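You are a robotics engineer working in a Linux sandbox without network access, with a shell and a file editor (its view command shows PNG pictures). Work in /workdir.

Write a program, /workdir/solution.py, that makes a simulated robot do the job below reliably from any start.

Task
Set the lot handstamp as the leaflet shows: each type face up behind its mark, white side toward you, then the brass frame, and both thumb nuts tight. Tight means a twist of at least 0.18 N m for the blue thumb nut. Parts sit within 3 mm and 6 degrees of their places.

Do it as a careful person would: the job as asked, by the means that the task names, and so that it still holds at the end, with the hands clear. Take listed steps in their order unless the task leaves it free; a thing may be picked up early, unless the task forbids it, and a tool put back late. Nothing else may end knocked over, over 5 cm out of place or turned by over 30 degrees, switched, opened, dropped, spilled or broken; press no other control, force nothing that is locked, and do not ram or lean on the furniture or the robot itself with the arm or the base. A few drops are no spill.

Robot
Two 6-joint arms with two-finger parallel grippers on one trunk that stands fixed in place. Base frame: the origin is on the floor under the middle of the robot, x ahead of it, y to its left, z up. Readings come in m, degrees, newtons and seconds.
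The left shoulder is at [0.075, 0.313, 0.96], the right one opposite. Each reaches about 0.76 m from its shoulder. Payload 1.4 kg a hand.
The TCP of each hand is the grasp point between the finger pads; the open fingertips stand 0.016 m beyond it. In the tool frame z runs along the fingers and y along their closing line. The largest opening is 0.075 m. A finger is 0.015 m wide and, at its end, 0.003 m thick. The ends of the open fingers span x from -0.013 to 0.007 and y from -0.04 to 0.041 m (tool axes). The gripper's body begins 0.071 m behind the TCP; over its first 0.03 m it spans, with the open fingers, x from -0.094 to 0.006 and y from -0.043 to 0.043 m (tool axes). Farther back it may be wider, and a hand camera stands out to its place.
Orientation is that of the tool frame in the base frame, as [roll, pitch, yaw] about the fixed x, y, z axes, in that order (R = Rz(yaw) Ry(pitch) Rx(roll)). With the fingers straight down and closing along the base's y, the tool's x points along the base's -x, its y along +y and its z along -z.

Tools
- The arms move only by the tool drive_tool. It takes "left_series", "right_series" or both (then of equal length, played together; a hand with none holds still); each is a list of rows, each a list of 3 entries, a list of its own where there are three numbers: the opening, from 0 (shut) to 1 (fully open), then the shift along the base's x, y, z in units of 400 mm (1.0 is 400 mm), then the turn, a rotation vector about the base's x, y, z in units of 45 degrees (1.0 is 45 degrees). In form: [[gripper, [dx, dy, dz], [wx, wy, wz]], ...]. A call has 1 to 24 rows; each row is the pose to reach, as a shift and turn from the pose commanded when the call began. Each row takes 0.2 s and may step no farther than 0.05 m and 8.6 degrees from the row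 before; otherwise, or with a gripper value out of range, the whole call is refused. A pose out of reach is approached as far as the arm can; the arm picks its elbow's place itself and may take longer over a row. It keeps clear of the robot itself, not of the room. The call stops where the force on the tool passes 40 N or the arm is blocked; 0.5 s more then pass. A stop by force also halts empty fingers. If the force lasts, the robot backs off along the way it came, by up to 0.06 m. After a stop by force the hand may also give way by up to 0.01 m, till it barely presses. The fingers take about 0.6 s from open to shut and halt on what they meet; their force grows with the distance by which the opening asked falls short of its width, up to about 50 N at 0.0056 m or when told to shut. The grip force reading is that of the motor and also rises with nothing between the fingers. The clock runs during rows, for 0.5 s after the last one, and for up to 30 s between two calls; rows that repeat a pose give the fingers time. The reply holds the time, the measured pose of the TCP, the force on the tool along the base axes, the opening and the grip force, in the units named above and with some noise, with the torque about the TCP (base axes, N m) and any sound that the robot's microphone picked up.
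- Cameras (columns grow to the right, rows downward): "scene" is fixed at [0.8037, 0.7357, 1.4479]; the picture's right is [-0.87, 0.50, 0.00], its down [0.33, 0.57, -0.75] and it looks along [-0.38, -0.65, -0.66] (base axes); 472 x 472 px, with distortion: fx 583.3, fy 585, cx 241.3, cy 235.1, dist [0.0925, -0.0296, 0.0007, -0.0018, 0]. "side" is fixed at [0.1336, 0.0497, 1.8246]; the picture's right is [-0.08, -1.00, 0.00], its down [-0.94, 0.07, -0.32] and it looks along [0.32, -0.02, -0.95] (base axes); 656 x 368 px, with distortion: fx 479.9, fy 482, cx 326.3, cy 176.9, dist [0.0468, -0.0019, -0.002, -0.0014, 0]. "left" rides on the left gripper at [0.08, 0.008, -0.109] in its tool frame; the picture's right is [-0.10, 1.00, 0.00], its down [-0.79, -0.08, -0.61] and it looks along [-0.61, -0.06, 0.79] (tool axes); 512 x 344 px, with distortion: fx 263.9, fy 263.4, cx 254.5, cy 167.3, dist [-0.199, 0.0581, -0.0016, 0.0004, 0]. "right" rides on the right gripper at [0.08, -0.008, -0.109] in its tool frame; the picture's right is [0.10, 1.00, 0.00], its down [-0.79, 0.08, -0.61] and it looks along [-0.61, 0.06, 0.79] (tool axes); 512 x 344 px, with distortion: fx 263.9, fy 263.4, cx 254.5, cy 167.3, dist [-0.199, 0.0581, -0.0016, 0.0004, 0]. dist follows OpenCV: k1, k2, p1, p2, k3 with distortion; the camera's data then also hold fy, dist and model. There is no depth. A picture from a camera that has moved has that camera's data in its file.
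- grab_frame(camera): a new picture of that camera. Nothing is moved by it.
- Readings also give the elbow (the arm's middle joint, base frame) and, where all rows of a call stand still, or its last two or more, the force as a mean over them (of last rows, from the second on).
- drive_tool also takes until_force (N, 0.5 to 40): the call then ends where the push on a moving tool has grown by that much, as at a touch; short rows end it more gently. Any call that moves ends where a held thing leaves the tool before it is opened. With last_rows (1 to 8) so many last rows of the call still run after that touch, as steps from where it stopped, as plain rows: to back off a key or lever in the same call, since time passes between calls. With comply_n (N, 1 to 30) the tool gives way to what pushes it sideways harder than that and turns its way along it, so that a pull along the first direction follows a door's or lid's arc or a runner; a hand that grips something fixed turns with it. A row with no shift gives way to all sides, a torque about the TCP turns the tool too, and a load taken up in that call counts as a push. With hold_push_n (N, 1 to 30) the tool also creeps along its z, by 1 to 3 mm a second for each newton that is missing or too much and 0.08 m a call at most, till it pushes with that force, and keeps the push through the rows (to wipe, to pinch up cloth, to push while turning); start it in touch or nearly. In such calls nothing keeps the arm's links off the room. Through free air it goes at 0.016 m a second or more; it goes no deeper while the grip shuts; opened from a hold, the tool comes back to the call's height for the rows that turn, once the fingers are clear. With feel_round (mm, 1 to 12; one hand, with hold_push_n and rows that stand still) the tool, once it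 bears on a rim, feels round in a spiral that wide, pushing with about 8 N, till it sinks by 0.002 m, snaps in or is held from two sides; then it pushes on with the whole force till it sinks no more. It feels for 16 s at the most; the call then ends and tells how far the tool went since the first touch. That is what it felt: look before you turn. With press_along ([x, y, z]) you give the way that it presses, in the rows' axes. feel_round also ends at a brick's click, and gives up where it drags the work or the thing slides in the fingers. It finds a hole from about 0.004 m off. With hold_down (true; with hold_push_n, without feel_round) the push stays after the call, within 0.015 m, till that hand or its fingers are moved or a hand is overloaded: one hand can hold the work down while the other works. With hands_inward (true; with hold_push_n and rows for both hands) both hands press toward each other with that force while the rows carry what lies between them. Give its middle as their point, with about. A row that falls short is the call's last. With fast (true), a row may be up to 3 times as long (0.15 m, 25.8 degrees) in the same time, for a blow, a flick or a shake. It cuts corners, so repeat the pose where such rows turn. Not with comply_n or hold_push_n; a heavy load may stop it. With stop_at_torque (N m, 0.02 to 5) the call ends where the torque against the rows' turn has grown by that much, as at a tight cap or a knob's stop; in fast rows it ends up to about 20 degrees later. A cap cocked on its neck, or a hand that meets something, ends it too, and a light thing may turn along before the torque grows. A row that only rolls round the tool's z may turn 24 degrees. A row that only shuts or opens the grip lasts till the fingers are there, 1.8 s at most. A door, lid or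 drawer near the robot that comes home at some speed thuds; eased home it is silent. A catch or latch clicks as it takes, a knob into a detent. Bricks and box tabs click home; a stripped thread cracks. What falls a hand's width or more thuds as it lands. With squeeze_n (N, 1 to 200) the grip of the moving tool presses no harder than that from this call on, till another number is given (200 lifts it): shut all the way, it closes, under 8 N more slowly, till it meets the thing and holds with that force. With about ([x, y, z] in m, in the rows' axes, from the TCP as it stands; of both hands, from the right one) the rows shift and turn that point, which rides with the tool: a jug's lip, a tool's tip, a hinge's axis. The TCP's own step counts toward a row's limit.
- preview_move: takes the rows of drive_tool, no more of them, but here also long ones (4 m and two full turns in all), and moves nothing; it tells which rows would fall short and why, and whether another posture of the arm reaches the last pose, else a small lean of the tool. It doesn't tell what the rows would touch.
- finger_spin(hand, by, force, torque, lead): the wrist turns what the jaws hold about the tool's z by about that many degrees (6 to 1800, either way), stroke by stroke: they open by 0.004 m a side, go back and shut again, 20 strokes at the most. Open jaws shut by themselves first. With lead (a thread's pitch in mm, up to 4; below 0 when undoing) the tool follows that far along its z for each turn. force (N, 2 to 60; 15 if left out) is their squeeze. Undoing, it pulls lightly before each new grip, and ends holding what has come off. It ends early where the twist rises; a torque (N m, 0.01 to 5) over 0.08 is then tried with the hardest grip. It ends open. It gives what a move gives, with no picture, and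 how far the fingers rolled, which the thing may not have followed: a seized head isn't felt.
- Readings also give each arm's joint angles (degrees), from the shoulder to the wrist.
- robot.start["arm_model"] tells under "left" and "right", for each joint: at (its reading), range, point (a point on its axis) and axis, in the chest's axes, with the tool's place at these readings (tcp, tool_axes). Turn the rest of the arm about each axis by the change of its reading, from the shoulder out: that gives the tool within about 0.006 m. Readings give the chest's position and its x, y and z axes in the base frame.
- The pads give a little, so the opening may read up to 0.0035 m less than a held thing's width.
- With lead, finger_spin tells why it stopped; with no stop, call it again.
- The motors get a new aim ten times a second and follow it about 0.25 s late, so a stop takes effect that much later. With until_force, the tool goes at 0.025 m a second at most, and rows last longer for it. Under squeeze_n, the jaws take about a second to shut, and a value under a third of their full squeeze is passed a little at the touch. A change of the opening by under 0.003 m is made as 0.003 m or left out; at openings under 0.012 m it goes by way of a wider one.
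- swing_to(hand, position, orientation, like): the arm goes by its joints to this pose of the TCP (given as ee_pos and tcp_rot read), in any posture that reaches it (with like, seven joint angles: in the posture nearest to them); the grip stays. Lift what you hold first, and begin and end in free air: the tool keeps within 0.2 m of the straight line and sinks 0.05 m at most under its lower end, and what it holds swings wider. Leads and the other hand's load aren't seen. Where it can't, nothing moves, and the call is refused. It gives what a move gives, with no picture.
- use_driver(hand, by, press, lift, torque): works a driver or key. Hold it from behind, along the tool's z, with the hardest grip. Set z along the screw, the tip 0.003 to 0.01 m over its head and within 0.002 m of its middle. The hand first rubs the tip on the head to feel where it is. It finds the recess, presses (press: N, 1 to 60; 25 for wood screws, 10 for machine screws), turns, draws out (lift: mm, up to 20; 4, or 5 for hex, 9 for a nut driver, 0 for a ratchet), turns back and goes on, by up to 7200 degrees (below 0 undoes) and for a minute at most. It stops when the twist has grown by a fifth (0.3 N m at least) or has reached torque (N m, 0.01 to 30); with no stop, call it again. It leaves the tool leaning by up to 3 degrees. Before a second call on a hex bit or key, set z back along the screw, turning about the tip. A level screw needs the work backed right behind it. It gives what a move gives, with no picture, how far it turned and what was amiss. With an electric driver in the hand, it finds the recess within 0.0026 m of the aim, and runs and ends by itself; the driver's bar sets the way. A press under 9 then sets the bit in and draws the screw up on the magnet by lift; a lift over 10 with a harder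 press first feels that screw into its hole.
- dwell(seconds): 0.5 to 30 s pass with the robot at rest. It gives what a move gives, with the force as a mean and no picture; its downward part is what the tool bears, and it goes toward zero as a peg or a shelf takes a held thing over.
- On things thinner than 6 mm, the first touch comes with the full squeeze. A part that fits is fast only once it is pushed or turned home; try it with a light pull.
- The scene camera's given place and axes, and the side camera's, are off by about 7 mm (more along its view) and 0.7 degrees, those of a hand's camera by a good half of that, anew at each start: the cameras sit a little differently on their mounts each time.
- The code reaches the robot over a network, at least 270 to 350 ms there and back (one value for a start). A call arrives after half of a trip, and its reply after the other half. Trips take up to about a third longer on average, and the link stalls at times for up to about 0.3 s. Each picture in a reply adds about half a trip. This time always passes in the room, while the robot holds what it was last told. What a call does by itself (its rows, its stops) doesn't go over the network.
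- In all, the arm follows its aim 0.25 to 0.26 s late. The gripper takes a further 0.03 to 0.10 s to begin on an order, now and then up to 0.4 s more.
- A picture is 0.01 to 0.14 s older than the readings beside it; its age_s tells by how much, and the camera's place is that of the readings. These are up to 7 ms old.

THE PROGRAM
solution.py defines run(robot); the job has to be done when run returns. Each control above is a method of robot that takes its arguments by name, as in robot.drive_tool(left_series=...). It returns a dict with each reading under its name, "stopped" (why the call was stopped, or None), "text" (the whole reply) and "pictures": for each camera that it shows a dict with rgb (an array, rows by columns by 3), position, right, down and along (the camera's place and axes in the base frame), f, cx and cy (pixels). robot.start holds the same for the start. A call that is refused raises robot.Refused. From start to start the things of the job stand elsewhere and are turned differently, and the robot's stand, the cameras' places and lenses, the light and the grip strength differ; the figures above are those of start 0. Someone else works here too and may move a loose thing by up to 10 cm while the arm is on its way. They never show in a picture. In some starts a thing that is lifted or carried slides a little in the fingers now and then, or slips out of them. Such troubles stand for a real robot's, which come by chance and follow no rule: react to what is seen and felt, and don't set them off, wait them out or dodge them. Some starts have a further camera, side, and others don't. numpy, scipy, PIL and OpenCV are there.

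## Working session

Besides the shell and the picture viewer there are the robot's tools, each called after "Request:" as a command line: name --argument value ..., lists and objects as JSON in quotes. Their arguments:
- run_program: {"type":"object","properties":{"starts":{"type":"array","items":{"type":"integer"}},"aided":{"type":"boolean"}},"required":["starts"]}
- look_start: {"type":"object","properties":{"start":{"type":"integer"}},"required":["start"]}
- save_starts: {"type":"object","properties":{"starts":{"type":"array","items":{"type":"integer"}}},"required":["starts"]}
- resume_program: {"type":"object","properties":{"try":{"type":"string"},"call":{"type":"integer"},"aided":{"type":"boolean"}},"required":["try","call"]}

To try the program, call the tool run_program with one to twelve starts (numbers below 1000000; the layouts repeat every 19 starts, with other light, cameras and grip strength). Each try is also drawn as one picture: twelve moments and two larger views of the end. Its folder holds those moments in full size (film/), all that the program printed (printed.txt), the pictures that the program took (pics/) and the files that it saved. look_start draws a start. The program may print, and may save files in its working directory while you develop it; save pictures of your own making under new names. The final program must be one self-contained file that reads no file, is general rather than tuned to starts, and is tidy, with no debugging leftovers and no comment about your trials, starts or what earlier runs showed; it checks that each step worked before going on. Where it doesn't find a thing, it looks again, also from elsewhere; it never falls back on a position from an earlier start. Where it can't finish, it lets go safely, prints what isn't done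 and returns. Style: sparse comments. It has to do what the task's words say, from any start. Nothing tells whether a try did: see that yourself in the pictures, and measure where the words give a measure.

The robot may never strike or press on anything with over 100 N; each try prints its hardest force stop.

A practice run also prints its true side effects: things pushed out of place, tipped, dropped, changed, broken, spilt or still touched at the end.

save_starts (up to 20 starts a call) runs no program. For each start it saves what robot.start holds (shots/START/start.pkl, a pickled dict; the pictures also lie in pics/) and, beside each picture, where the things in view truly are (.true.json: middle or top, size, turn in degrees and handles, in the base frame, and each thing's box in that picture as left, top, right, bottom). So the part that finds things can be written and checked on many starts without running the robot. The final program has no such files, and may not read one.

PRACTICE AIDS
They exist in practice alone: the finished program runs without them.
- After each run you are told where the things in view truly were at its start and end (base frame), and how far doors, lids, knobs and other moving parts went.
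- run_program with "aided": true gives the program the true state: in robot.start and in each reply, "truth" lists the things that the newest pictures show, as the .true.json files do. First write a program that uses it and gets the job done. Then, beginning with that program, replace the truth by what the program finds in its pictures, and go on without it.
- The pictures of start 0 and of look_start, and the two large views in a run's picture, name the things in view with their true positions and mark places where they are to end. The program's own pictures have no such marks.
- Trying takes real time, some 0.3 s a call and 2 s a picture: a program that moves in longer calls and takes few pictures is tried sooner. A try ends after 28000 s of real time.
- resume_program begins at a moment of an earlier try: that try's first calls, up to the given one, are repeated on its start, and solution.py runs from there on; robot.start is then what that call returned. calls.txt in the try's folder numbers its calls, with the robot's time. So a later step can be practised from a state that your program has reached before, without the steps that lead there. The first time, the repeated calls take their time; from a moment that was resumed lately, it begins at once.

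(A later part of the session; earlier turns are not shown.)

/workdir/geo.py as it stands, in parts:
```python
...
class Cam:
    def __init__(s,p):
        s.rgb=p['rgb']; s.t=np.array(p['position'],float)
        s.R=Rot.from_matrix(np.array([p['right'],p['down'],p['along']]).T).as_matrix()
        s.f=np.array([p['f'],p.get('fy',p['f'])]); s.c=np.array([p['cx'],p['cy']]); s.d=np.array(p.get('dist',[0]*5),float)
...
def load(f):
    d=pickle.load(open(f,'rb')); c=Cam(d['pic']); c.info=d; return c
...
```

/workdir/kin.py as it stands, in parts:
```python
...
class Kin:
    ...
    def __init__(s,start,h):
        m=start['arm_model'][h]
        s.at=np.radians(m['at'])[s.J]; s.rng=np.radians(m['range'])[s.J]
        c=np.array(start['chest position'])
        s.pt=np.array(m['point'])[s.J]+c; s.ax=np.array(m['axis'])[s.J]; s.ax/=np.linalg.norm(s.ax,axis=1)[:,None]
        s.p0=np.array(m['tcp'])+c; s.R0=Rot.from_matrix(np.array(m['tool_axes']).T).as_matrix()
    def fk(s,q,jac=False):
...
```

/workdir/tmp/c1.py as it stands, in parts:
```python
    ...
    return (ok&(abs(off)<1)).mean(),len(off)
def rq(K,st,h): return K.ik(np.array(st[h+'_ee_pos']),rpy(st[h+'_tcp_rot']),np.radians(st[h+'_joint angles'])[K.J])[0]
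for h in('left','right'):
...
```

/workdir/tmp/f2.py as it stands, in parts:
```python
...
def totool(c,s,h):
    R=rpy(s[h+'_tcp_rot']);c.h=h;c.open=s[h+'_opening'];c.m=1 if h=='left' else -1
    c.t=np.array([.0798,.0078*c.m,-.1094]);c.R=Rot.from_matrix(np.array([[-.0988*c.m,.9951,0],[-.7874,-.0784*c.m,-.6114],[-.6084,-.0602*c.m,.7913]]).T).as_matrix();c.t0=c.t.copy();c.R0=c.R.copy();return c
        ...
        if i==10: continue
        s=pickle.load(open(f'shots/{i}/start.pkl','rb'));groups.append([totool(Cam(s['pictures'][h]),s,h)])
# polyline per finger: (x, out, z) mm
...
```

```bash
cd /workdir; python - <<'E'
import json,glob,numpy as np,pickle
XY={0:(.528,.1),3:(.528,.1),16:(.528,.1),1:(.528,-.1),11:(.528,-.1),2:(.428,-.05),4:(.428,-.05),9:(.428,-.05),5:(.428,-.1),6:(.428,-.1),7:(.428,-.1),8:(.478,.05),17:(.478,.05),18:(.478,.05),10:(.428,0),12:(.528,0),13:(.528,.05),14:(.528,.05),15:(.478,0)}
N={'letter l':(-45,173),'figure two':(-45,217),'letter e':(-45,261),'figure nine':(-45,305),'letter f':(-45,-173),'figure one':(-45,-217),'letter t':(-45,-261),'letter o':(-45,-305),'figure four':(17,173),'figure seven':(17,217),'figure three':(17,261),'figure five':(17,305)}
for i in range(19):
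    T={}
    for f in glob.glob(f'shots/{i}/pics/*.true.json'):
        for t in json.load(open(f))['things']: T[(t['name'],tuple(t['centre']))]=t
    out=[]
    for (n,c),t in sorted(T.items()):
        r=np.round((np.array(c)-[*XY[i],.722])*1000).astype(int)
        if n.endswith('type'):
            if np.abs(r[:2]-N[n[:-5]]).max()<2 and t['yaw']==-90: continue
        elif 'nut' in n and t['yaw']==-90: continue
        elif ('frame' in n or 'leaflet' in n or 'block' in n) and t['yaw']==-90 and i: continue
        out.append(f"{n}{r.tolist()}{(np.array(t.get('size',[0]))*1000).astype(int).tolist() if i==0 else ''}y{t.get('yaw')}")
    s=pickle.load(open(f'shots/{i}/start.pkl','rb'))
    print(i,XY[i],s['left_ee_pos'],s['right_ee_pos'],out)
E
```

```text
0 (0.528, 0.1) [0.2322, 0.4981, 0.9773] [0.3608, -0.4726, 0.9446] ['brass clamp frame[115, -213, 16][221, 40, 8]y-90.0', 'packing carton front flap[42, 465, 148][0]yNone', 'packing carton right flap[102, 380, 144][0]yNone']
1 (0.528, -0.1) [0.3677, 0.4692, 0.9452] [0.2783, -0.575, 0.9466] ['blue thumb nut[18, -181, 6]y78.0', 'dispatch card[2, 700, -12]y-87.0', 'packing carton[102, 465, 51]y-90.0', 'packing carton front flap[42, 465, 148]yNone', 'packing carton left flap[102, 550, 144]yNone', 'packing carton right flap[102, 380, 144]yNone']
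2 (0.428, -0.05) [0.3133, 0.1122, 0.9896] [0.2402, -0.4878, 0.9949] ['blue thumb nut[16, -211, 6]y-50.0', 'packing carton right flap[102, 380, 144]yNone']
3 (0.528, 0.1) [0.2853, 0.5711, 0.9468] [0.363, -0.4747, 0.9455] ['letter o type[-44, -316, 18]y-27.0', 'packing carton front flap[42, 465, 148]yNone', 'packing carton left flap[102, 550, 144]yNone', 'packing carton right flap[102, 381, 144]yNone']
4 (0.428, -0.05) [0.3543, 0.488, 0.9459] [0.3391, -0.2007, 0.945] ['blue thumb nut[44, -267, 6]y123.0', 'figure four type[23, 153, 18]y6.0', 'packing carton front flap[42, 465, 148]yNone', 'packing carton left flap[102, 550, 144]yNone', 'packing carton right flap[102, 380, 144]yNone']
5 (0.428, -0.1) [0.2922, 0.41, 0.9807] [0.3535, -0.2594, 0.9452] ['blue thumb nut[43, -250, 6]y-124.0', 'figure four type[17, 158, 18]y176.0', 'packing carton front flap[42, 465, 148]yNone', 'packing carton left flap[102, 550, 144]yNone']
6 (0.428, -0.1) [0.2969, 0.41, 0.9666] [0.2189, -0.509, 0.9938] ['packing carton[102, 465, 51]y-90.0', 'packing carton back flap[161, 465, 148]yNone', 'packing carton front flap[42, 465, 148]yNone', 'packing carton left flap[102, 550, 144]yNone', 'packing carton right flap[102, 380, 144]yNone']
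7 (0.428, -0.1) [0.3728, 0.4531, 0.945] [0.2905, -0.2656, 0.9992] ['blue thumb nut[13, -183, 6]y105.0', 'packing carton[102, 465, 51]y-90.0', 'packing carton back flap[161, 465, 148]yNone', 'packing carton front flap[42, 465, 148]yNone', 'packing carton left flap[102, 550, 144]yNone', 'packing carton right flap[102, 381, 144]yNone']
8 (0.478, 0.05) [0.3576, 0.1666, 0.9461] [0.2779, -0.4433, 0.9902] ['blue thumb nut[36, -260, 6]y-145.0', 'figure nine type[-48, 319, 18]y12.0', 'stamp board[66, 0, 0]y-90.0']
9 (0.428, -0.05) [0.2822, 0.4355, 0.9739] [0.2901, -0.1659, 1.0097] ['blue thumb nut[38, -182, 6]y-134.0', 'packing carton front flap[42, 465, 148]yNone', 'packing carton left flap[102, 550, 144]yNone', 'packing carton right flap[102, 380, 144]yNone']
10 (0.428, 0) [0.3609, 0.1608, 0.9455] [0.3114, -0.1162, 0.9456] ['blue thumb nut[20, -176, 6]y29.0']
11 (0.528, -0.1) [0.2914, 0.4199, 0.9645] [0.2775, -0.573, 0.9469] ['blue thumb nut[36, -278, 6]y149.0', 'packing carton front flap[42, 465, 148]yNone', 'packing carton left flap[102, 550, 144]yNone', 'packing carton right flap[102, 380, 144]yNone']
12 (0.528, 0) [0.2645, 0.458, 1.008] [0.2601, -0.4634, 0.9939] ['packing carton front flap[42, 465, 148]yNone', 'packing carton left flap[102, 550, 144]yNone', 'packing carton right flap[102, 380, 144]yNone']
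13 (0.528, 0.05) [0.2497, 0.4793, 0.9943] [0.3465, -0.5035, 0.9471] ['blue thumb nut[12, -206, 6]y-29.0', 'letter o type[-45, -314, 18]y34.0', 'packing carton front flap[42, 465, 148]yNone', 'packing carton right flap[102, 380, 144]yNone']
14 (0.528, 0.05) [0.3089, 0.5457, 0.9468] [0.2764, -0.4454, 1.018] ['blue thumb nut[45, -213, 6]y-83.0', 'packing carton front flap[42, 465, 148]yNone', 'packing carton left flap[102, 550, 144]yNone', 'packing carton right flap[102, 381, 144]yNone']
15 (0.478, 0) [0.3677, 0.1502, 0.9457] [0.2607, -0.4656, 0.9848] ['packing carton right flap[102, 380, 144]yNone']
16 (0.528, 0.1) [0.2328, 0.4937, 0.9791] [0.3628, -0.4772, 0.9466] ['blue thumb nut[17, -273, 6]y131.0', 'letter l type[-45, 157, 19]y107.0', 'packing carton front flap[42, 465, 148]yNone', 'packing carton right flap[102, 381, 144]yNone']
17 (0.478, 0.05) [0.2492, 0.48, 0.9999] [0.3463, -0.4995, 0.9457] ['packing carton front flap[42, 465, 148]yNone', 'packing carton left flap[102, 550, 144]yNone', 'packing carton right flap[102, 380, 144]yNone']
18 (0.478, 0.05) [0.2502, 0.4839, 0.969] [0.2763, -0.4421, 0.976] ['packing carton front flap[42, 465, 148]yNone', 'packing carton left flap[102, 550, 144]yNone', 'packing carton right flap[102, 380, 144]yNone']
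```

```bash
mkdir -p /workdir/src; cd /workdir/src; cat > a_geom.py <<'E'
"""Sets the lot handstamp: eight types, the brass frame and two thumb nuts.

Lengths are in mm. The work frame lies on the stamp board under the middle of
the block, with x away from the robot, y to its left and z up.
"""
import itertools

import cv2
import numpy as np
from numpy.linalg import inv, norm, solve
from scipy.optimize import linear_sum_assignment
from scipy.spatial.transform import Rotation

DEG = np.pi / 180
X, Y, Z = np.eye(3)


# ---------------------------------------------------------------- geometry

def turn(vector):
    return Rotation.from_rotvec(vector).as_matrix()


def pose(place=(0, 0, 0), axes=np.eye(3)):
    T = np.eye(4)
    T[:3, :3], T[:3, 3] = axes, place
    return T


def yawed(place, degrees):
    return pose(place, turn(Z * degrees * DEG))


def shifted(T, shift):
    return pose(shift) @ T


def nudged(T, step):
    """T after a shift and a turn about its own origin, both in outer axes."""
    return pose(T[:3, 3] + step[:3], turn(step[3:]) @ T[:3, :3])


def gap(A, B):
    """The step that nudges B into A."""
    R = A[..., :3, :3] @ np.swapaxes(B[..., :3, :3], -1, -2)
    angle = Rotation.from_matrix(R.reshape(-1, 3, 3)).as_rotvec().reshape(R.shape[:-1])
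    return np.concatenate([A[..., :3, 3] - B[..., :3, 3], angle], -1)


def carried(T, points):
    return points @ np.swapaxes(T[..., :3, :3], -1, -2) + T[..., None, :3, 3]


def skew(v):
    return np.cross(np.eye(3), v)


def lever(arm):
    """Maps a step of one point to the step of a point rigidly `arm` away."""
    return np.block([[np.eye(3), -skew(arm)], [np.zeros((3, 3)), np.eye(3)]])


def spread(mm, degrees):
    return np.diag(np.r_[np.broadcast_to(mm, 3), np.broadcast_to(degrees, 3) * DEG] ** 2)


def unit(v):
    return v / (norm(v, axis=-1, keepdims=True) + 1e-12)


E
cat > b_model.py <<'E'
# ------------------------------------------------------------------- model

LINE = 'LOT47293'
PITCH = 14.2
SLOT_FLOOR, BLOCK_TOP, STUD_TOP, STUD_Y = 16.0, 25.0, 43.5, 94.0
TYPE_TOP, FRAME_THICK, NUT_THICK = 33.5, 8.0, 13.0
TABLE = -12.0
RACKS = [(-45, 1), (17, 1), (-45, -1)]
RACK_PLACES = np.array([(x, side * y) for x, side in RACKS for y in (173, 217, 261, 305)], float)
NUT_PLACES = np.array([(25, -195), (25, -265)], float)
FRAME_PLACE = (115, -213, 12)

# Strokes of the type faces, as (y, x) pairs.
GLYPHS = {
    'L': [[(-4.4, 6), (-4.4, -6), (4.4, -6)]],
    'O': [[(-2.2, 6), (2.2, 6), (4.4, 3.6), (4.4, -3.6), (2.2, -6), (-2.2, -6), (-4.4, -3.6),
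           (-4.4, 3.6), (-2.2, 6)]],
    'T': [[(-4.4, 6), (4.4, 6)], [(0, 6), (0, -6)]],
    'E': [[(4.4, 6), (-4.4, 6), (-4.4, -6), (4.4, -6)], [(-4.4, 0), (2.4, 0)]],
    'F': [[(4.4, 6), (-4.4, 6), (-4.4, -6)], [(-4.4, 0), (2.4, 0)]],
    '1': [[(-3, 3.2), (0, 6), (0, -6)], [(-3.2, -6), (3.2, -6)]],
    '2': [[(-4.4, 3.5), (-2, 6), (2, 6), (4.4, 3.5), (3.5, 1), (-4.4, -6), (4.4, -6)]],
    '3': [[(-4.4, 6), (4.4, 6), (0, 1), (4.4, -1), (4.4, -4), (2.2, -6), (-4.4, -6)]],
    '4': [[(2.2, -6), (2.2, 6), (-4.4, -2.2), (4.4, -2.2)]],
    '5': [[(4.4, 6), (-4.4, 6), (-4.4, 0.8), (2.4, 0.8), (4.4, -1.2), (4.4, -4), (2.2, -6),
           (-4.4, -6)]],
    '7': [[(-4.4, 6), (4.4, 6), (-2, -6)]],
    '9': [[(4.4, 0), (-2.2, 0), (-4.4, 2), (-4.4, 4), (-2.2, 6), (2.2, 6), (4.4, 4), (4.4, -3),
           (1.5, -6), (-3, -6)]],
}

# Rough colours of upward faces and of flanks.
COLOURS = {
    'table': [(200, 175, 100), (200, 175, 100)], 'board': [(175, 167, 142), (135, 120, 85)],
    'type': [(40, 42, 47), (25, 27, 30)], 'label': [(200, 200, 195), (200, 200, 195)],
    'red': [(200, 70, 45), (150, 45, 30)], 'metal': [(150, 155, 162), (125, 120, 95)],
    'wood': [(135, 100, 72), (115, 84, 55)], 'rail': [(160, 128, 95), (115, 88, 62)],
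    'cradle': [(68, 76, 86), (25, 27, 30)], 'paper': [(215, 215, 212), (200, 202, 198)],
    'brass': [(140, 108, 22), (125, 85, 12)], 'nut': [(35, 70, 160), (22, 48, 115)],
    'hole': [(20, 25, 40), (20, 25, 40)], 'unsure': [(85, 92, 100), (85, 92, 100)],
}
MATERIALS = list(COLOURS)
LOG_COLOURS = np.log(np.array(list(COLOURS.values()), float))
CORNERS = np.array(list(itertools.product((-1, 1), repeat=3)), float)
BOX_EDGES = np.array([(i, j) for i in range(8) for j in range(i) if bin(i ^ j).count('1') == 1])


def box(xs, ys, zs, material='unsure', T=np.eye(4)):
    """A box from its spans; a single number stands for a span of plus and minus that."""
    spans = np.array([(-s, s) if np.isscalar(s) else s for s in (xs, ys, zs)], float)
    return T @ pose(spans.mean(1)), np.abs(np.diff(spans)[:, 0]) / 2, MATERIALS.index(material)


class Boxes:
    def __init__(self, boxes):
        self.T, self.half, self.material = (np.array(column) for column in zip(*boxes))

    def __len__(self):
        return len(self.T)

    def placed(self, T):
        return list(zip(T @ self.T, self.half, self.material))

    def local(self, vectors):
        axes = self.T[:, :3, :3].transpose(1, 0, 2).reshape(3, -1).astype(np.float32)
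        return (vectors.astype(np.float32) @ axes).reshape(len(vectors), -1, 3)

    def origins(self, point):
        return np.einsum('mji,mj->mi', self.T[:, :3, :3], point - self.T[:, :3, 3]).astype(np.float32)

    def cast(self, origin, rays):
        """Range, box and outward normal of what each ray meets first."""
        d = self.local(rays)
        rate = 1 / np.where(np.abs(d) < 1e-9, np.float32(1e-9), d)
        middle, reach = -self.origins(origin) * rate, np.abs(rate) * self.half.astype(np.float32)
        lo, hi = middle - reach, middle + reach
        enter = np.maximum(np.maximum(lo[..., 0], lo[..., 1]), lo[..., 2])
        leave = np.minimum(np.minimum(hi[..., 0], hi[..., 1]), hi[..., 2])
        enter = np.where((enter <= leave) & (enter > 0), enter, np.inf)
        each, first = np.arange(len(rays)), enter.argmin(1)
        axis = lo[each, first].argmax(1)
        return enter[each, first], first, -self.T[first, :3, axis] * np.sign(d[each, first, axis])[:, None]

    def distance(self, points):
        """Signed distance from each point to the nearest box."""
        d = np.abs(self.local(points) + self.origins(np.zeros(3))) - self.half.astype(np.float32)
        deepest = np.maximum(np.maximum(d[..., 0], d[..., 1]), d[..., 2])
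        d = np.maximum(d, 0) ** 2
        return (np.sqrt(d[..., 0] + d[..., 1] + d[..., 2]) + np.minimum(deepest, 0)).min(1)


class Body:
    """A rigid thing: how it looks, what it fills, and where it is believed to be."""

    def __init__(self, name, kind, looks, solid, T, doubt):
        self.name, self.kind = name, kind
        self.looks, self.solid = Boxes(looks), Boxes(solid)
        self.T, self.doubt = T, doubt
        self.holder = None
        self.seated = False


def make_board():
    looks = [box((-200, 500), (-340, 800), (-50, TABLE), 'table'),
             box((-75.5, 207), 329, (TABLE, 0), 'board')]
    for s in (-1, 1):
        looks += [box(33.4, (s * 113.2, s * 120.8), (0, 10), 'cradle'),
                  box((85.5, 143.5), (s * 80 - 218, s * 80 - 208), (0, 12), 'rail')]
        looks += [box((k * 26, k * 33.4), (s * 83.3, s * 113.2), (0, 10), 'cradle') for k in (-1, 1)]
        looks += [box((x + s * 12.7, x + s * 17.8), (k * 158, k * 320), (0, 3), 'rail') for x, k in RACKS]
    carton = box((25, 400), (368, 800), (TABLE, 185))
    return Body('board', 'fixed', looks, looks + [carton], pose(), spread(0.01, 0.002))


def make_leaflet():
    sheet = box((0, 3), (-92, 328.5), (0, 297), 'paper', pose((66.5, 0, 2), turn(Y * 15 * DEG)))
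    looks = [sheet, box((71.5, 200), (-92, 328.5), (0, 4)), box((65.5, 70.5), (-92, 328.5), (0, 0.7))]
    return Body('leaflet', 'fixed', looks, [sheet, box((110, 205), (-92, 328.5), (0, 170))],
                pose(), spread((0.7, 0.7, 0.3), 0.15))


def make_block():
    top = (SLOT_FLOOR, BLOCK_TOP - 0.2)
    solid = [box(24.5, 111.5, (0, SLOT_FLOOR), 'wood')]
    looks = [box((-22.8, -12.4), 57, (top[1], BLOCK_TOP), 'paper')]
    for s in (-1, 1):
        solid += [box((s * 12.4, s * 24), 110.4, top, 'metal'),
                  box(12.4, (s * 56.8, s * 110.4), top, 'metal'),
                  box(2.3, (s * STUD_Y - 2.3, s * STUD_Y + 2.3), (top[1], STUD_TOP))]
        looks += [box((s * 12.38, s * 12.4), 56.8, top, 'wood'), box(12.4, (s * 56.78, s * 56.8), top, 'wood')]
    return Body('block', 'fixed', solid + looks, solid, pose(), spread((0.5, 0.5, 0.05), (0.02, 0.02, 0.2)))


def make_type(glyph, T):
    foot = box(12, 6.8, (0, 9), 'type')
    looks = [foot, box(8, 6.8, (9, TYPE_TOP), 'type'), box((-8.15, -8), 6.1, (17.7, 32.4), 'label')]
    for stroke in GLYPHS[glyph]:
        for (y0, x0), (y1, x1) in zip(stroke, stroke[1:]):
            looks.append(box((-0.7, np.hypot(x1 - x0, y1 - y0) + 0.7), 0.9, (TYPE_TOP, 35.3), 'red',
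                             yawed((x0, y0, 0), np.arctan2(y1 - y0, x1 - x0) / DEG)))
    solid = [foot, box(8, 6.8, (9, TYPE_TOP)), box(7, 5.4, (TYPE_TOP, 35.5))]
    return Body('type ' + glyph, 'type', looks, solid, T, spread((1, 1, 0.3), (0.5, 0.5, 3)))


def make_frame(T):
    solid, holes = [], []
    for s in (-1, 1):
        solid += [box((s * 9, s * 20), 110.4, (0, FRAME_THICK), 'brass'),
                  box(9, (s * 57.3, s * 110.4), (0, FRAME_THICK), 'brass')]
    return Body('brass frame', 'frame', solid + holes, solid, T, spread((2, 2, 0.3), (0.3, 0.1, 1)))


def make_nut(name, T):
    solid = [box(13, 3.48, (0, NUT_THICK), 'nut', yawed((0, 0, 0), a)) for a in range(0, 180, 30)]
    return Body(name, 'nut', solid, solid, T, spread((2, 2, 0.3), (0.5, 0.5, 5)))


# A finger's outline in the tool frame: x, thickness outward from its pad, z.
FINGER_OUTLINES = np.array([
    [(6.1, 24.8, -53.7), (5.9, 7.5, -11.5), (5.6, 2.9, 16.3), (4.2, 0.7, 17.6), (-7.3, 0, 14.5),
     (-44, 1.7, -28.2)],
    [(5.8, 23.1, -49.1), (5.6, 7.5, -11.4), (5.5, 2.6, 16.3), (4.6, 0.1, 16.5), (-8.1, -0.2, 13.8),
     (-43.9, 1.5, -28.4)]])
# Sections across a finger: z, least x, thickness.
FINGER_SECTIONS = np.array([(16, -6.5, 2.7), (-12, -30, 7.5), (-29, -44, 14.5), (-54, -66, 25),
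                            (-71, -80, 25)], float)


def finger_points(opening, levels, spacing):
    points = []
    for z in levels:
        back, thick = (np.interp(-z, -FINGER_SECTIONS[:, 0], FINGER_SECTIONS[:, k]) for k in (1, 2))
        for x in np.linspace(back, 6, int(np.ceil((6 - back) / spacing)) + 1):
            points += [(x, s * (opening / 2 + t), z) for s in (-1, 1) for t in (0, thick)]
    return np.array(points)


def hand_balls(opening):
    """Centres and radii of balls that cover the hand, with more to spare farther from the tips."""
    tips = finger_points(opening, (16, 12, 8, 4, 0, -5, -10), 5)
    roots = finger_points(opening, (-18, -29, -42, -56), 14)
    palm = np.array(list(itertools.product(np.linspace(-84, -2, 5), np.linspace(-36, 36, 4), (-81, -95))))
    stalk = np.linspace((0, 0, -125), (80, 0, -112), 5)
    wrist = np.linspace((-44, 0, -125), (-44, 0, -240), 5)
    parts = (tips, 0), (roots, 3), (palm, 14), (stalk, 24), (wrist, 44)
    return np.vstack([p for p, _ in parts]), np.concatenate([np.full(len(p), r) for p, r in parts])


E
cat > c_vision.py <<'E'
# ------------------------------------------------------------------ vision

CONTRAST = np.array([[1 / 3, 1 / 3, 1 / 3], [2.5, 0, -2.5], [-2, 4, -2]])


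class View:
    """A picture of a hand camera, with that camera's pose T."""

    def __init__(self, picture, T):
        self.T = T
        self.rgb = np.asarray(picture['rgb'])
        self.smooth = cv2.GaussianBlur(self.rgb.astype(np.float32), (0, 0), 0.5)
        self.focal = np.array([picture['f'], picture.get('fy', picture['f'])], float)
        self.centre = np.array([picture['cx'], picture['cy']], float)
        self.dist = np.array(picture.get('dist', np.zeros(5)), float)
        self.hidden = np.zeros(self.rgb.shape[:2], np.uint8)

    @property
    def place(self):
        return self.T[:3, 3]

    def project(self, points):
        p = (points - self.place) @ self.T[:3, :3]
        xy = p[..., :2] / np.maximum(p[..., 2:], 1)
        xy = xy / np.maximum(norm(xy, axis=-1, keepdims=True) / 3, 1)
        x, y = xy[..., 0], xy[..., 1]
        k1, k2, p1, p2, k3 = self.dist
        r = x * x + y * y
        g = 1 + r * (k1 + r * (k2 + r * k3))
        return np.stack([x * g + 2 * p1 * x * y + p2 * (r + 2 * x * x),
                         y * g + 2 * p2 * x * y + p1 * (r + 2 * y * y)], -1) * self.focal + self.centre

    def rays(self, pixels):
        flat = ((np.asarray(pixels, float) - self.centre) / self.focal).reshape(-1, 1, 2)
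        xy = cv2.undistortPointsIter(flat, np.eye(3), self.dist, None, None, (3, 30, 1e-9))[:, 0]
        return unit(np.c_[xy, np.ones(len(xy))]) @ self.T[:3, :3].T

    def on_level(self, pixels, z):
        rays = self.rays(pixels)
        return self.place + rays * ((z - self.place[2]) / np.minimum(rays[:, 2], -1e-3))[:, None]

    def shows(self, points, margin=4):
        uv = np.round(self.project(points)).astype(int)
        size = np.array(self.hidden.shape[::-1])
        inside = ((uv >= margin) & (uv < size - margin)).all(-1)
        uv = np.clip(uv, 0, size - 1)
        ahead = (points - self.place) @ self.T[:3, 2] > 30
        return inside & ahead & (self.hidden[uv[..., 1], uv[..., 0]] == 0)

    def hide_hand(self, tool, opening):
        fingers = finger_points(opening, np.linspace(16.5, -71, 22), 6)
        palm = np.array(list(itertools.product(np.linspace(-94, 6, 9), np.linspace(-60, 60, 9), (-58, -100))))
        near = [fingers[(fingers[:, 1] * s > 0) & (np.abs(fingers[:, 2] - z) < 6.5)]
                for s in (-1, 1) for z in np.arange(12, -70, -7)]
        for points in near + [palm]:
            hull = cv2.convexHull(np.round(self.project(carried(tool, points))).astype(np.int32))
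            cv2.fillConvexPoly(self.hidden, hull, 1)
        self.hidden = cv2.dilate(self.hidden, np.ones((5, 5), np.uint8))

    def sample(self, uv, image=None):
        uv = uv.astype(np.float32)
        return cv2.remap(self.smooth if image is None else image, uv[..., 0], uv[..., 1], cv2.INTER_CUBIC,
                         borderMode=cv2.BORDER_REPLICATE)

    def across(self, points, tangents):
        """Pixels of edge points, the edges' normals there, and pixels moved per mm."""
        uv = self.project(points)
        motion = np.stack([self.project(points + 0.01 * axis) - uv for axis in np.eye(3)], 1) / 0.01
        along = unit(np.einsum('nk,nkj->nj', tangents, motion))
        normal = np.c_[-along[:, 1], along[:, 0]]
        return uv, normal, np.einsum('nkj,nj->nk', motion, normal)

    def seek(self, uv, normal, expected, shiny, reach):
        """Offsets along the normals to edges of the expected contrast, and their weights."""
        steps = np.arange(-reach - 2, reach + 2.01, 0.5)
        line = uv[:, None] + steps[None, :, None] * normal[:, None]
        side = np.c_[normal[:, 1], -normal[:, 0]][:, None]
        profile = sum(self.sample(line + k * side) for k in (-1, 0, 1)) / 3
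        logs = np.log(np.maximum(profile, 0) + 8)
        found = (logs[:, 6:] - logs[:, :-6]) @ CONTRAST.T
        alike = (unit(found) * unit(expected)[:, None]).sum(2) > 0.4
        same_hue = (unit(found[..., 1:]) * unit(expected[:, 1:])[:, None]).sum(2) > 0.6
        good = (norm(found, axis=2) > 0.12) & (alike | shiny[:, None] & same_hue)
        slope = norm(profile[:, 4:-2] - profile[:, 2:-4], axis=2)
        before, here, after = slope[:, :-2], slope[:, 1:-1], slope[:, 2:]
        peak = (here >= before) & (here > after) & (here > 4) & good[:, 1:-1]
        offset = steps[4:-4] + 0.25 * (after - before) / np.maximum(2 * here - before - after, 1e-6)
        merit = np.minimum(here / (slope.max(1, keepdims=True) + 1e-6), 0.6)
        merit = np.where(peak, merit * np.exp(-0.85 * np.minimum((offset / reach) ** 2, 9)), 0)
        each, best = np.arange(len(uv)), merit.argmax(1)
        weight = (merit[each, best] > 0) * np.minimum(here[each, best] / 25, 1)
        return np.where(weight > 0, offset[each, best], reach), weight


class Edges:
    """Points on those edges of some bodies that should show in a view."""

    def __init__(self, view, bodies, spacing=3.0, only=None):
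        boxes = [b for body in bodies for b in body.looks.placed(body.T)]
        owner = np.repeat(np.arange(len(bodies)), [len(body.looks) for body in bodies])
        scene = Boxes(boxes)
        ends = carried(scene.T, scene.half[:, None] * CORNERS)[:, BOX_EDGES].reshape(-1, 2, 3)
        start, span = ends[:, 0], ends[:, 1] - ends[:, 0]
        length = norm(span, axis=1)
        nearest = np.clip(((view.place - start) * span).sum(1) / length ** 2, 0, 1)
        distance = norm(start + span * nearest[:, None] - view.place, axis=1)
        loose = np.array([body.kind != 'fixed' for body in bodies])[owner].repeat(12)
        count = np.minimum(length / distance * view.focal[0] / np.where(loose, spacing, 2 * spacing), 70)
        count = count.astype(int)
        count[np.isin(scene.material, [MATERIALS.index(m) for m in ('table', 'unsure')]).repeat(12)] = 0
        if only is not None:
            count[owner.repeat(12) != bodies.index(only)] = 0
        edge = np.repeat(np.arange(len(count)), count)
        part = (np.arange(len(edge)) - np.repeat(np.cumsum(count) - count, count) + 0.5) / count[edge]
        points = start[edge] + span[edge] * part[:, None]
        keep = view.shows(points)
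        edge, points = edge[keep], points[keep]
        self.bodies, self.owner = bodies, owner[:0]
        if len(edge) == 0:
            return
        rays = unit(points - view.place)
        keep = scene.cast(view.place, rays)[0] > norm(points - view.place, axis=1) - 0.4
        if not keep.any():
            return
        edge, points, rays = edge[keep], points[keep], rays[keep]
        tangents = unit(span[edge])
        aside = unit(np.cross(rays, tangents))
        colours, kinds = [], []
        for pixels in (-1.3, -0.15, 0.15, 1.3):
            reach, first, normal = scene.cast(view.place, rays + aside * pixels / view.focal[0])
            colours.append(LOG_COLOURS[scene.material[first], (normal[:, 2] < 0.7).astype(int)])
            kinds.append(np.where(np.isfinite(reach), scene.material[first], -1))
        colours, kinds = np.array(colours), np.array(kinds)
        expected = (colours[3] - colours[0]) @ CONTRAST.T
        keep = ((kinds[0] == kinds[1]) & (kinds[2] == kinds[3]) & (kinds.min(0) >= 0)
                & (norm(colours[0] - colours[1], axis=1) < 0.6) & (norm(colours[2] - colours[3], axis=1) < 0.6)
                & (norm(expected, axis=1) > 0.45) & (kinds != MATERIALS.index('unsure')).all(0))
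        self.owner, self.expected = owner[edge // 12][keep], expected[keep]
        self.shiny = ((kinds == MATERIALS.index('metal')).any(0) & (kinds != MATERIALS.index('type')).all(0))[keep]
        back = inv(np.array([body.T for body in bodies]))[self.owner]
        self.points = carried(back, points[keep, None])[:, 0]
        self.tangents = (back[:, :3, :3] @ tangents[keep, :, None])[..., 0]

    def __len__(self):
        return len(self.owner)

    def measure(self, view, poses, reach):
        """Offsets, weights, points, and each offset's change per mm that its point moves."""
        T = poses[self.owner]
        points = carried(T, self.points[:, None])[:, 0]
        uv, normal, rate = view.across(points, (T[:, :3, :3] @ self.tangents[..., None])[..., 0])
        return *view.seek(uv, normal, self.expected, self.shiny, reach), points, rate


EDGE_WEIGHT = 2.5


def align(view, edges, expected, doubt, reaches):
    """Moves the camera alone onto the edges; gives the share of them that fit."""
    poses = np.array([body.T for body in edges.bodies])
    for reach in reaches:
        offset, weight, points, rate = edges.measure(view, poses, reach)
        weight = EDGE_WEIGHT * weight / (1 + (offset / (0.3 * reach)) ** 2) * min(1, (3 / reach) ** 2)
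        J = -np.c_[rate, np.cross(points - view.place, rate)]
        view.T = nudged(view.T, solve(J.T @ (J * weight[:, None]) + inv(doubt),
                                      J.T @ (weight * offset) + solve(doubt, gap(expected, view.T))))
    return np.mean(np.abs(offset) < 1)


def adjust(view, edges, expected, doubt, reaches):
    """Fits camera and bodies together.

    Gives the camera's doubt and, for each body in view, its pose, its doubt, how
    many of its edge points were tried and the share that fit.
    """
    seen = np.unique(edges.owner)
    poses = np.array([body.T for body in edges.bodies])
    column = 6 + 6 * np.searchsorted(seen, edges.owner)[:, None] + np.arange(6)
    held = np.array([body.holder is not None for body in edges.bodies])
    before, first = poses.copy(), view.T.copy()
    for reach in reaches:
        offset, weight, points, rate = edges.measure(view, poses, reach)
        weight = EDGE_WEIGHT * weight / (1 + (offset / (0.3 * reach)) ** 2) * min(1, (3 / reach) ** 2)
        J = np.zeros((len(edges), 6 + 6 * len(seen)))
        J[:, :6] = -np.c_[rate, np.cross(points - view.place, rate)] * ~held[edges.owner, None]
        own = np.c_[rate, np.cross(points - poses[edges.owner, :3, 3], rate)]
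        np.put_along_axis(J, column, own, 1)
        H, g = J.T @ (J * weight[:, None]), J.T @ (weight * offset)
        ride = view.T @ inv(first)
        priors = [(doubt, gap(expected, view.T))]
        priors += [(edges.bodies[i].doubt, gap(ride @ before[i] if held[i] else before[i], poses[i])) for i in seen]
        for k, (prior, pull) in enumerate(priors):
            part = slice(6 * k, 6 * k + 6)
            H[part, part] += inv(prior)
            g[part] += solve(prior, pull)
        step = solve(H, g).reshape(-1, 6)
        ride = nudged(view.T, step[0]) @ inv(view.T)
        view.T = ride @ view.T
        for i, own_step in zip(seen, step[1:]):
            poses[i] = nudged(poses[i], own_step)
            if held[i]:
                poses[i] = ride @ poses[i]
    C = inv(H)
    fits = np.abs(offset) < 1
    found = {edges.bodies[i]: (poses[i], C[6 * k:6 * k + 6, 6 * k:6 * k + 6], np.sum(edges.owner == i),
                               fits[edges.owner == i].mean()) for k, i in enumerate(seen, 1)}
    return C[:6, :6], found


def fit_mount(shots, mount, mirror, rng):
    """Finds the camera's true place on the hand from the outlines of the fingers."""
    doubt = spread((3.5, 2.5, 4.5), 0.25)

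    def outline(opening):
        points, tangents = [], []
        for corners, s in zip(FINGER_OUTLINES, (-mirror, mirror)):
            corners = corners * (1, s, 1) + (0, s * opening / 2, 0)
            for a, b, n in zip(corners, corners[1:], (24, 14, 2, 5, 24)):
                points.append(a + (b - a) * (np.arange(n)[:, None] + 1.5) / (n + 2))
                tangents.append(np.tile(unit(b - a) * s, (n, 1)))
        return np.vstack(points), np.vstack(tangents)

    def refine(T, reaches):
        for reach in reaches:
            H, g, score = inv(doubt), solve(doubt, gap(mount, T)), 0
            for view, opening in shots:
                view.T = T
                points, tangents = outline(opening)
                uv, normal, rate = view.across(points, tangents)
                brighter = np.tile(CONTRAST @ (1, 0.95, 0.8), (len(uv), 1))
                offset, weight = view.seek(uv, normal, brighter, np.zeros(len(uv), bool), reach)
                weight = weight / (1 + (offset / (0.3 * reach)) ** 2) * (uv[:, 1] < 250)
                J = -np.c_[rate, np.cross(points - view.place, rate)]
                H, g = H + 4 * J.T @ (J * weight[:, None]), g + 4 * J.T @ (weight * offset)
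                score += weight.mean() / len(shots)
            T = nudged(T, solve(H, g))
        return score, T

    tries = [refine(shifted(mount, rng.normal(0, (3, 2, 4))), (8, 5, 3, 2)) for _ in range(25)]
    return refine(max(tries, key=lambda t: t[0])[1], (2, 2))


E
cat > d_arm.py <<'E'
# -------------------------------------------------------------------- arms

JOINTS = [0, 1, 3, 4, 5, 6]
PLAY = np.array([0.4, 1.5, 0.9, 0.65, 0.7, 0.6]) * DEG
BACKLASH = 0.14 * DEG
DOWN = np.diag([-1.0, 1.0, -1.0])
FULL_OPENING = 75.0


class Arm:
    """One arm with its camera. Its joint offsets and its place are learnt from what it sees."""

    def __init__(self, robot, side):
        self.robot, self.side = robot, side
        self.mirror = 1 if side == 'left' else -1
        model = robot.start['arm_model'][side]
        chest = np.array(robot.start['chest position'])
        self.zero = np.radians(model['at'])[JOINTS]
        self.limits = np.radians(model['range'])[JOINTS].T
        self.pivots = (np.array(model['point'])[JOINTS] + chest) * 1000
        self.axes = unit(np.array(model['axis'])[JOINTS])
        self.zero_pose = pose((np.array(model['tcp']) + chest) * 1000,
                              Rotation.from_matrix(np.transpose(model['tool_axes'])).as_matrix())
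        self.base = pose()
        self.offsets, self.slack = np.zeros(6), np.zeros(6)
        self.doubt = np.zeros((18, 18))
        self.doubt[:6, :6] = spread(30, (0.4, 0.4, 2))
        self.doubt[6:, 6:] = np.diag(np.r_[np.array([1, 1, 1, 2, 2, 3]) * DEG, np.full(6, BACKLASH)] ** 2)
        self.reading, self.held, self.grip = self.zero, None, None
        self.read(robot.start)
        self.aim, self.sag = self.reading.copy(), np.zeros(6)
        self.asked = self.opening
        picture = robot.start['pictures'][side]
        camera = pose(np.array(picture['position']) * 1000, Rotation.from_matrix(
            np.transpose([picture[k] for k in ('right', 'down', 'along')])).as_matrix())
        self.mount = inv(self.forward(self.reading)[0]) @ camera

    def forward(self, q):
        """Tool poses in the base frame and their Jacobians."""
        shape = q.shape[:-1]
        R, t, pivots, axes = np.broadcast_to(np.eye(3), shape + (3, 3)), np.zeros(shape + (3,)), [], []
        for i, (pivot, axis) in enumerate(zip(self.pivots, self.axes)):
            pivots.append(R @ pivot + t)
            axes.append(R @ axis)
            K, angle = skew(axis), (q[..., i] - self.zero[i])[..., None, None]
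            R = R @ (np.eye(3) + np.sin(angle) * K + (1 - np.cos(angle)) * (K @ K))
            t = pivots[-1] - R @ pivot
        T = np.zeros(shape + (4, 4))
        T[..., :3, :3], T[..., :3, 3], T[..., 3, 3] = R, t, 1
        T = T @ self.zero_pose
        pivots, axes = np.stack(pivots, -2), np.stack(axes, -2)
        J = np.concatenate([np.cross(axes, T[..., None, :3, 3] - pivots), axes], -1)
        return T, np.swapaxes(J, -1, -2), pivots

    def inverse(self, goals, q):
        """Joint angles for tool poses in the base frame, and how far they miss."""
        q = np.broadcast_to(q, goals.shape[:-2] + (6,)).copy()
        scale = np.array([1, 1, 1, 200, 200, 200])
        for _ in range(30):
            T, J, _ = self.forward(q)
            miss, J = gap(goals, T) * scale, J * scale[:, None]
            if np.abs(miss).max() < 0.01:
                break
            Jt = np.swapaxes(J, -1, -2)
            step = solve(Jt @ J + 20 * np.eye(6), Jt @ miss[..., None])[..., 0]
            q = np.clip(q + step / np.maximum(np.abs(step).max(-1, keepdims=True) / 0.5, 1), *self.limits)
        return q, norm(miss, axis=-1)

    def joints_for(self, goals):
        """True joint angles for tool poses in the work frame, and the room left to the arm's limits in mm."""
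        goals = inv(self.base) @ goals
        q = np.tile(np.array([0, 30, 95, 45, 90, 0]) * DEG, goals.shape[:-2] + (1,))
        out = carried(goals, np.array([[-44.0, 0, -166]]))[..., 0, :] - self.pivots[0]
        heading = np.arctan2(out[..., 1], out[..., 0])
        facing = np.arctan2(-goals[..., 1, 0], -goals[..., 0, 0])
        q[..., 0] = -self.mirror * heading
        q[..., 5] = np.clip(self.mirror * ((facing - heading + np.pi) % (2 * np.pi) - np.pi), -2, 2)
        q, miss = self.inverse(goals, q)
        pivots = self.forward(q)[2]
        links = norm(np.diff(pivots[..., 1:4, :], axis=-2), axis=-1).sum(-1)
        stretch = links - norm(pivots[..., 3, :] - pivots[..., 1, :], axis=-1)
        to_limit = np.minimum(q - self.offsets - self.limits[0], self.limits[1] - q + self.offsets).min(-1)
        return q, np.where(miss < 0.5, np.minimum(stretch, 3 * to_limit / DEG), -miss)

    def tools_at(self, q):
        return self.base @ self.forward(q)[0]

    @property
    def joints(self):
        return self.reading + self.offsets + self.slack

    @property
    def tool(self):
        return self.tools_at(self.joints)

    def read(self, reply):
        self.reply = reply
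        T = pose(np.array(reply[self.side + '_ee_pos']) * 1000,
                 Rotation.from_euler('xyz', reply[self.side + '_tcp_rot'], degrees=True).as_matrix())
        reading = self.inverse(T, np.radians(reply[self.side + '_joint angles'])[JOINTS])[0]
        moved, self.reading = np.abs(reading - self.reading), reading
        self.opening = reply[self.side + '_opening'] * 1000
        kept = np.r_[np.ones(12), np.exp(-moved / (0.5 * DEG))]
        self.slack *= kept[12:]
        self.doubt = self.doubt * np.outer(kept, kept) + np.diag(
            np.r_[np.zeros(6), 3e-6 * moved.mean() + 1e-5 * moved, (1 - kept[12:] ** 2) * BACKLASH ** 2])
        self.carry()
        return reply

    def carry(self):
        if self.held:
            self.held.T = self.tool @ self.grip

    def sensitivity(self):
        """How the camera's pose changes with what is learnt."""
        T, J, _ = self.forward(self.joints)
        tool = self.base @ T
        camera = tool @ self.mount
        J = lever(camera[:3, 3] - tool[:3, 3]) @ np.kron(np.eye(2), self.base[:3, :3]) @ J
        return np.hstack([lever(camera[:3, 3]), J, J])

    def camera_doubt(self):
        H = self.sensitivity()
        return H @ self.doubt @ H.T + spread(0.15, 0.05)

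    def learn(self, camera, doubt):
        H, before = self.sensitivity(), self.camera_doubt()
        gain = self.doubt @ H.T @ inv(before)
        for _ in range(2):
            step = gain @ gap(camera, self.tool @ self.mount)
            self.base = pose(step[:3], turn(step[3:6])) @ self.base
            self.offsets, self.slack = self.offsets + step[6:12], self.slack + step[12:]
        self.doubt = self.doubt - gain @ (before - doubt) @ gain.T

    def picture(self):
        view = View(self.robot.grab_frame(camera=self.side)['pictures'][self.side], self.tool @ self.mount)
        view.hide_hand(self.tool, self.opening)
        return view

    def send(self, aims, openings, **options):
        """Drives through these joint aims; stops early where the robot does."""
        openings = np.broadcast_to(openings, len(aims))
        for first in range(0, len(aims), 24):
            steps = gap(self.forward(aims[first:first + 24])[0], self.forward(self.aim)[0])
            rows = [[float(np.clip(o / FULL_OPENING, 0, 1)), (s[:3] / 400).tolist(), (s[3:] / DEG / 45).tolist()]
                    for s, o in zip(steps, openings[first:])]
            self.read(self.robot.drive_tool(**{self.side + '_series': rows}, **options))
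            self.aim, self.asked = aims[first:first + 24][-1], openings[first:first + 24][-1]
            if self.reply['stopped']:
                self.aim = self.reading + self.sag
                return False
        return True

    def follow(self, path, opening=None, touching=False, **options):
        """Follows true joint angles, leading each joint by the lag of its friction."""
        path = path - self.offsets - self.slack
        lead = np.clip(self.aim - self.reading - self.sag, -PLAY / 2, PLAY / 2)
        aims, last = [], self.reading
        for q in path:
            share = np.clip(np.abs(q - last) / (0.15 * DEG), 0, 1)
            lead = lead + share * (np.sign(q - last) * PLAY / 2 - lead)
            aims.append(q + self.sag + lead)
            last = q
        aims = self.in_rows(np.array(aims))
        done = self.send(aims, self.asked if opening is None else opening, **options)
        if done and not touching:
            self.sag += 0.6 * np.clip(path[-1] - self.reading, -DEG, DEG)
        return done

    def in_rows(self, aims):
        rows = [self.aim]
        for aim in aims:
            fine = self.forward(np.linspace(rows[-1], aim, 9))[0]
            steps = gap(fine[1:], fine[:-1])
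            n = 8 * max(norm(steps[:, :3], axis=1).max() / 45, norm(steps[:, 3:], axis=1).max() / (8 * DEG))
            rows += list(np.linspace(rows[-1], aim, int(n) + 2)[1:])
        return np.array(rows[1:])

    def line(self, start, goal, pace, ease=True):
        """True joint angles along a straight move, about `pace` mm to a row."""
        step = gap(goal, start)
        n = int(max(norm(step[:3]), 250 * norm(step[3:])) / pace) + 1 + ease
        shares = np.arange(1, n + 1) / n
        if ease:
            shares = np.sin(shares * np.pi / 2)
        return self.inverse(inv(self.base) @ np.array([nudged(start, step * s) for s in shares]), self.joints)[0]

    def slide(self, goal, pace=20, **options):
        return self.follow(self.line(self.tool, goal, pace), **options)

    def set_opening(self, opening, rows=2, **options):
        return self.send(np.tile(self.aim, (rows, 1)), opening, **options)


E
cat a_geom.py b_model.py c_vision.py d_arm.py > ../core.py; cd ..; cat > tmp/t1.py <<'E'
import sys;sys.path.insert(0,'.')
from core import *
import pickle,time
np.set_printoptions(precision=2,suppress=True,linewidth=170)
class R: start=pickle.load(open('shots/10/start.pkl','rb'))
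P={'L':(-45,173),'2':(-45,217),'E':(-45,261),'9':(-45,305),'F':(-45,-173),'1':(-45,-217),'T':(-45,-261),'O':(-45,-305),'4':(17,173),'7':(17,217),'3':(17,261),'5':(17,305)}
bodies=[make_board(),make_leaflet(),make_block(),make_frame(pose(FRAME_PLACE)),make_nut('a',yawed((20,-176,0),29)),make_nut('b',pose((25,-265,0)))]+[make_type(g,pose((*p,0))) for g,p in P.items()]
rng=np.random.default_rng(0);M=pickle.load(open('tmp/mount10.pkl','rb'));ims=[]
for h,N in(('left',15),('right',10)):
    a=Arm(R,h);shots=[]
    for k in(10,4):
        d=pickle.load(open(f'runs/006_start10/{h}_g%02d.pkl'%k,'rb'));shots.append((View(d['pic'],None),d['state'][h+'_opening']*1000))
    t=time.time();sc,m=fit_mount(shots,a.mount,a.mirror,rng);print(a.mount[:3,3],sc,m[:3,3],M[h][0]*1000,time.time()-t);a.mount=m
    a.base=pose((-428,0,-722));a.doubt[:3,:3]=np.eye(3)*25
    for i in range(N):
        d=pickle.load(open(f'runs/005_start10/{h[0]}%02d.pkl'%i,'rb'));a.read(d['state'])
        t=time.time();v=View(d['pic'],a.tool@a.mount);v.hide_hand(a.tool,a.opening);T0=v.T;D=a.camera_doubt();e=Edges(v,bodies);t1=time.time()-t
        best=(align(v,e,T0,D,(8,5,3,2)),v.T);f0=best[0]
        if f0<.6:
            for k in range(30):
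                v.T=nudged(T0,rng.multivariate_normal(np.zeros(6),D));f=align(v,e,T0,D,(12,8,5,3,2))
                if f>best[0]: best=f,v.T
        v.T=best[1];t=time.time();e=Edges(v,bodies);C,F=adjust(v,e,T0,D,(3,3,2,2));g=gap(v.T,T0)
        print(i,len(e),round(f0,2),round(best[0],2),g[:3],g[3:]/DEG,np.sqrt(np.diag(D))[:3],np.sqrt(np.diag(C))[:3],round(t1,2),round(time.time()-t,2),' '.join('%s:%d/%d'%(b.name[-5:].split()[-1],100*f[3],f[2]) for b,f in F.items()))
        if best[0]>.55: a.learn(v.T,C)
        if (h,i) in(('left',3),('left',10),('right',2),('right',5)):
            ps=np.array([F[b][0] if b in F else b.T for b in bodies]);o,w,p,r=e.measure(v,ps,2)
            im=cv2.resize((255*(v.rgb[:,:,::-1]/255)**.7).astype(np.uint8),None,fx=2,fy=2,interpolation=cv2.INTER_CUBIC)
            cv2.drawContours(im,cv2.findContours(cv2.resize(v.hidden,None,fx=2,fy=2),1,1)[0],-1,(255,255,0))
            for u,k in zip(v.project(p),abs(o)<1): cv2.circle(im,tuple((((u+.5)*2-.5)*16).astype(int)),10,(0,255,0) if k else (255,0,255),-1,cv2.LINE_AA,4)
            ims.append(im[::-1,::-1])
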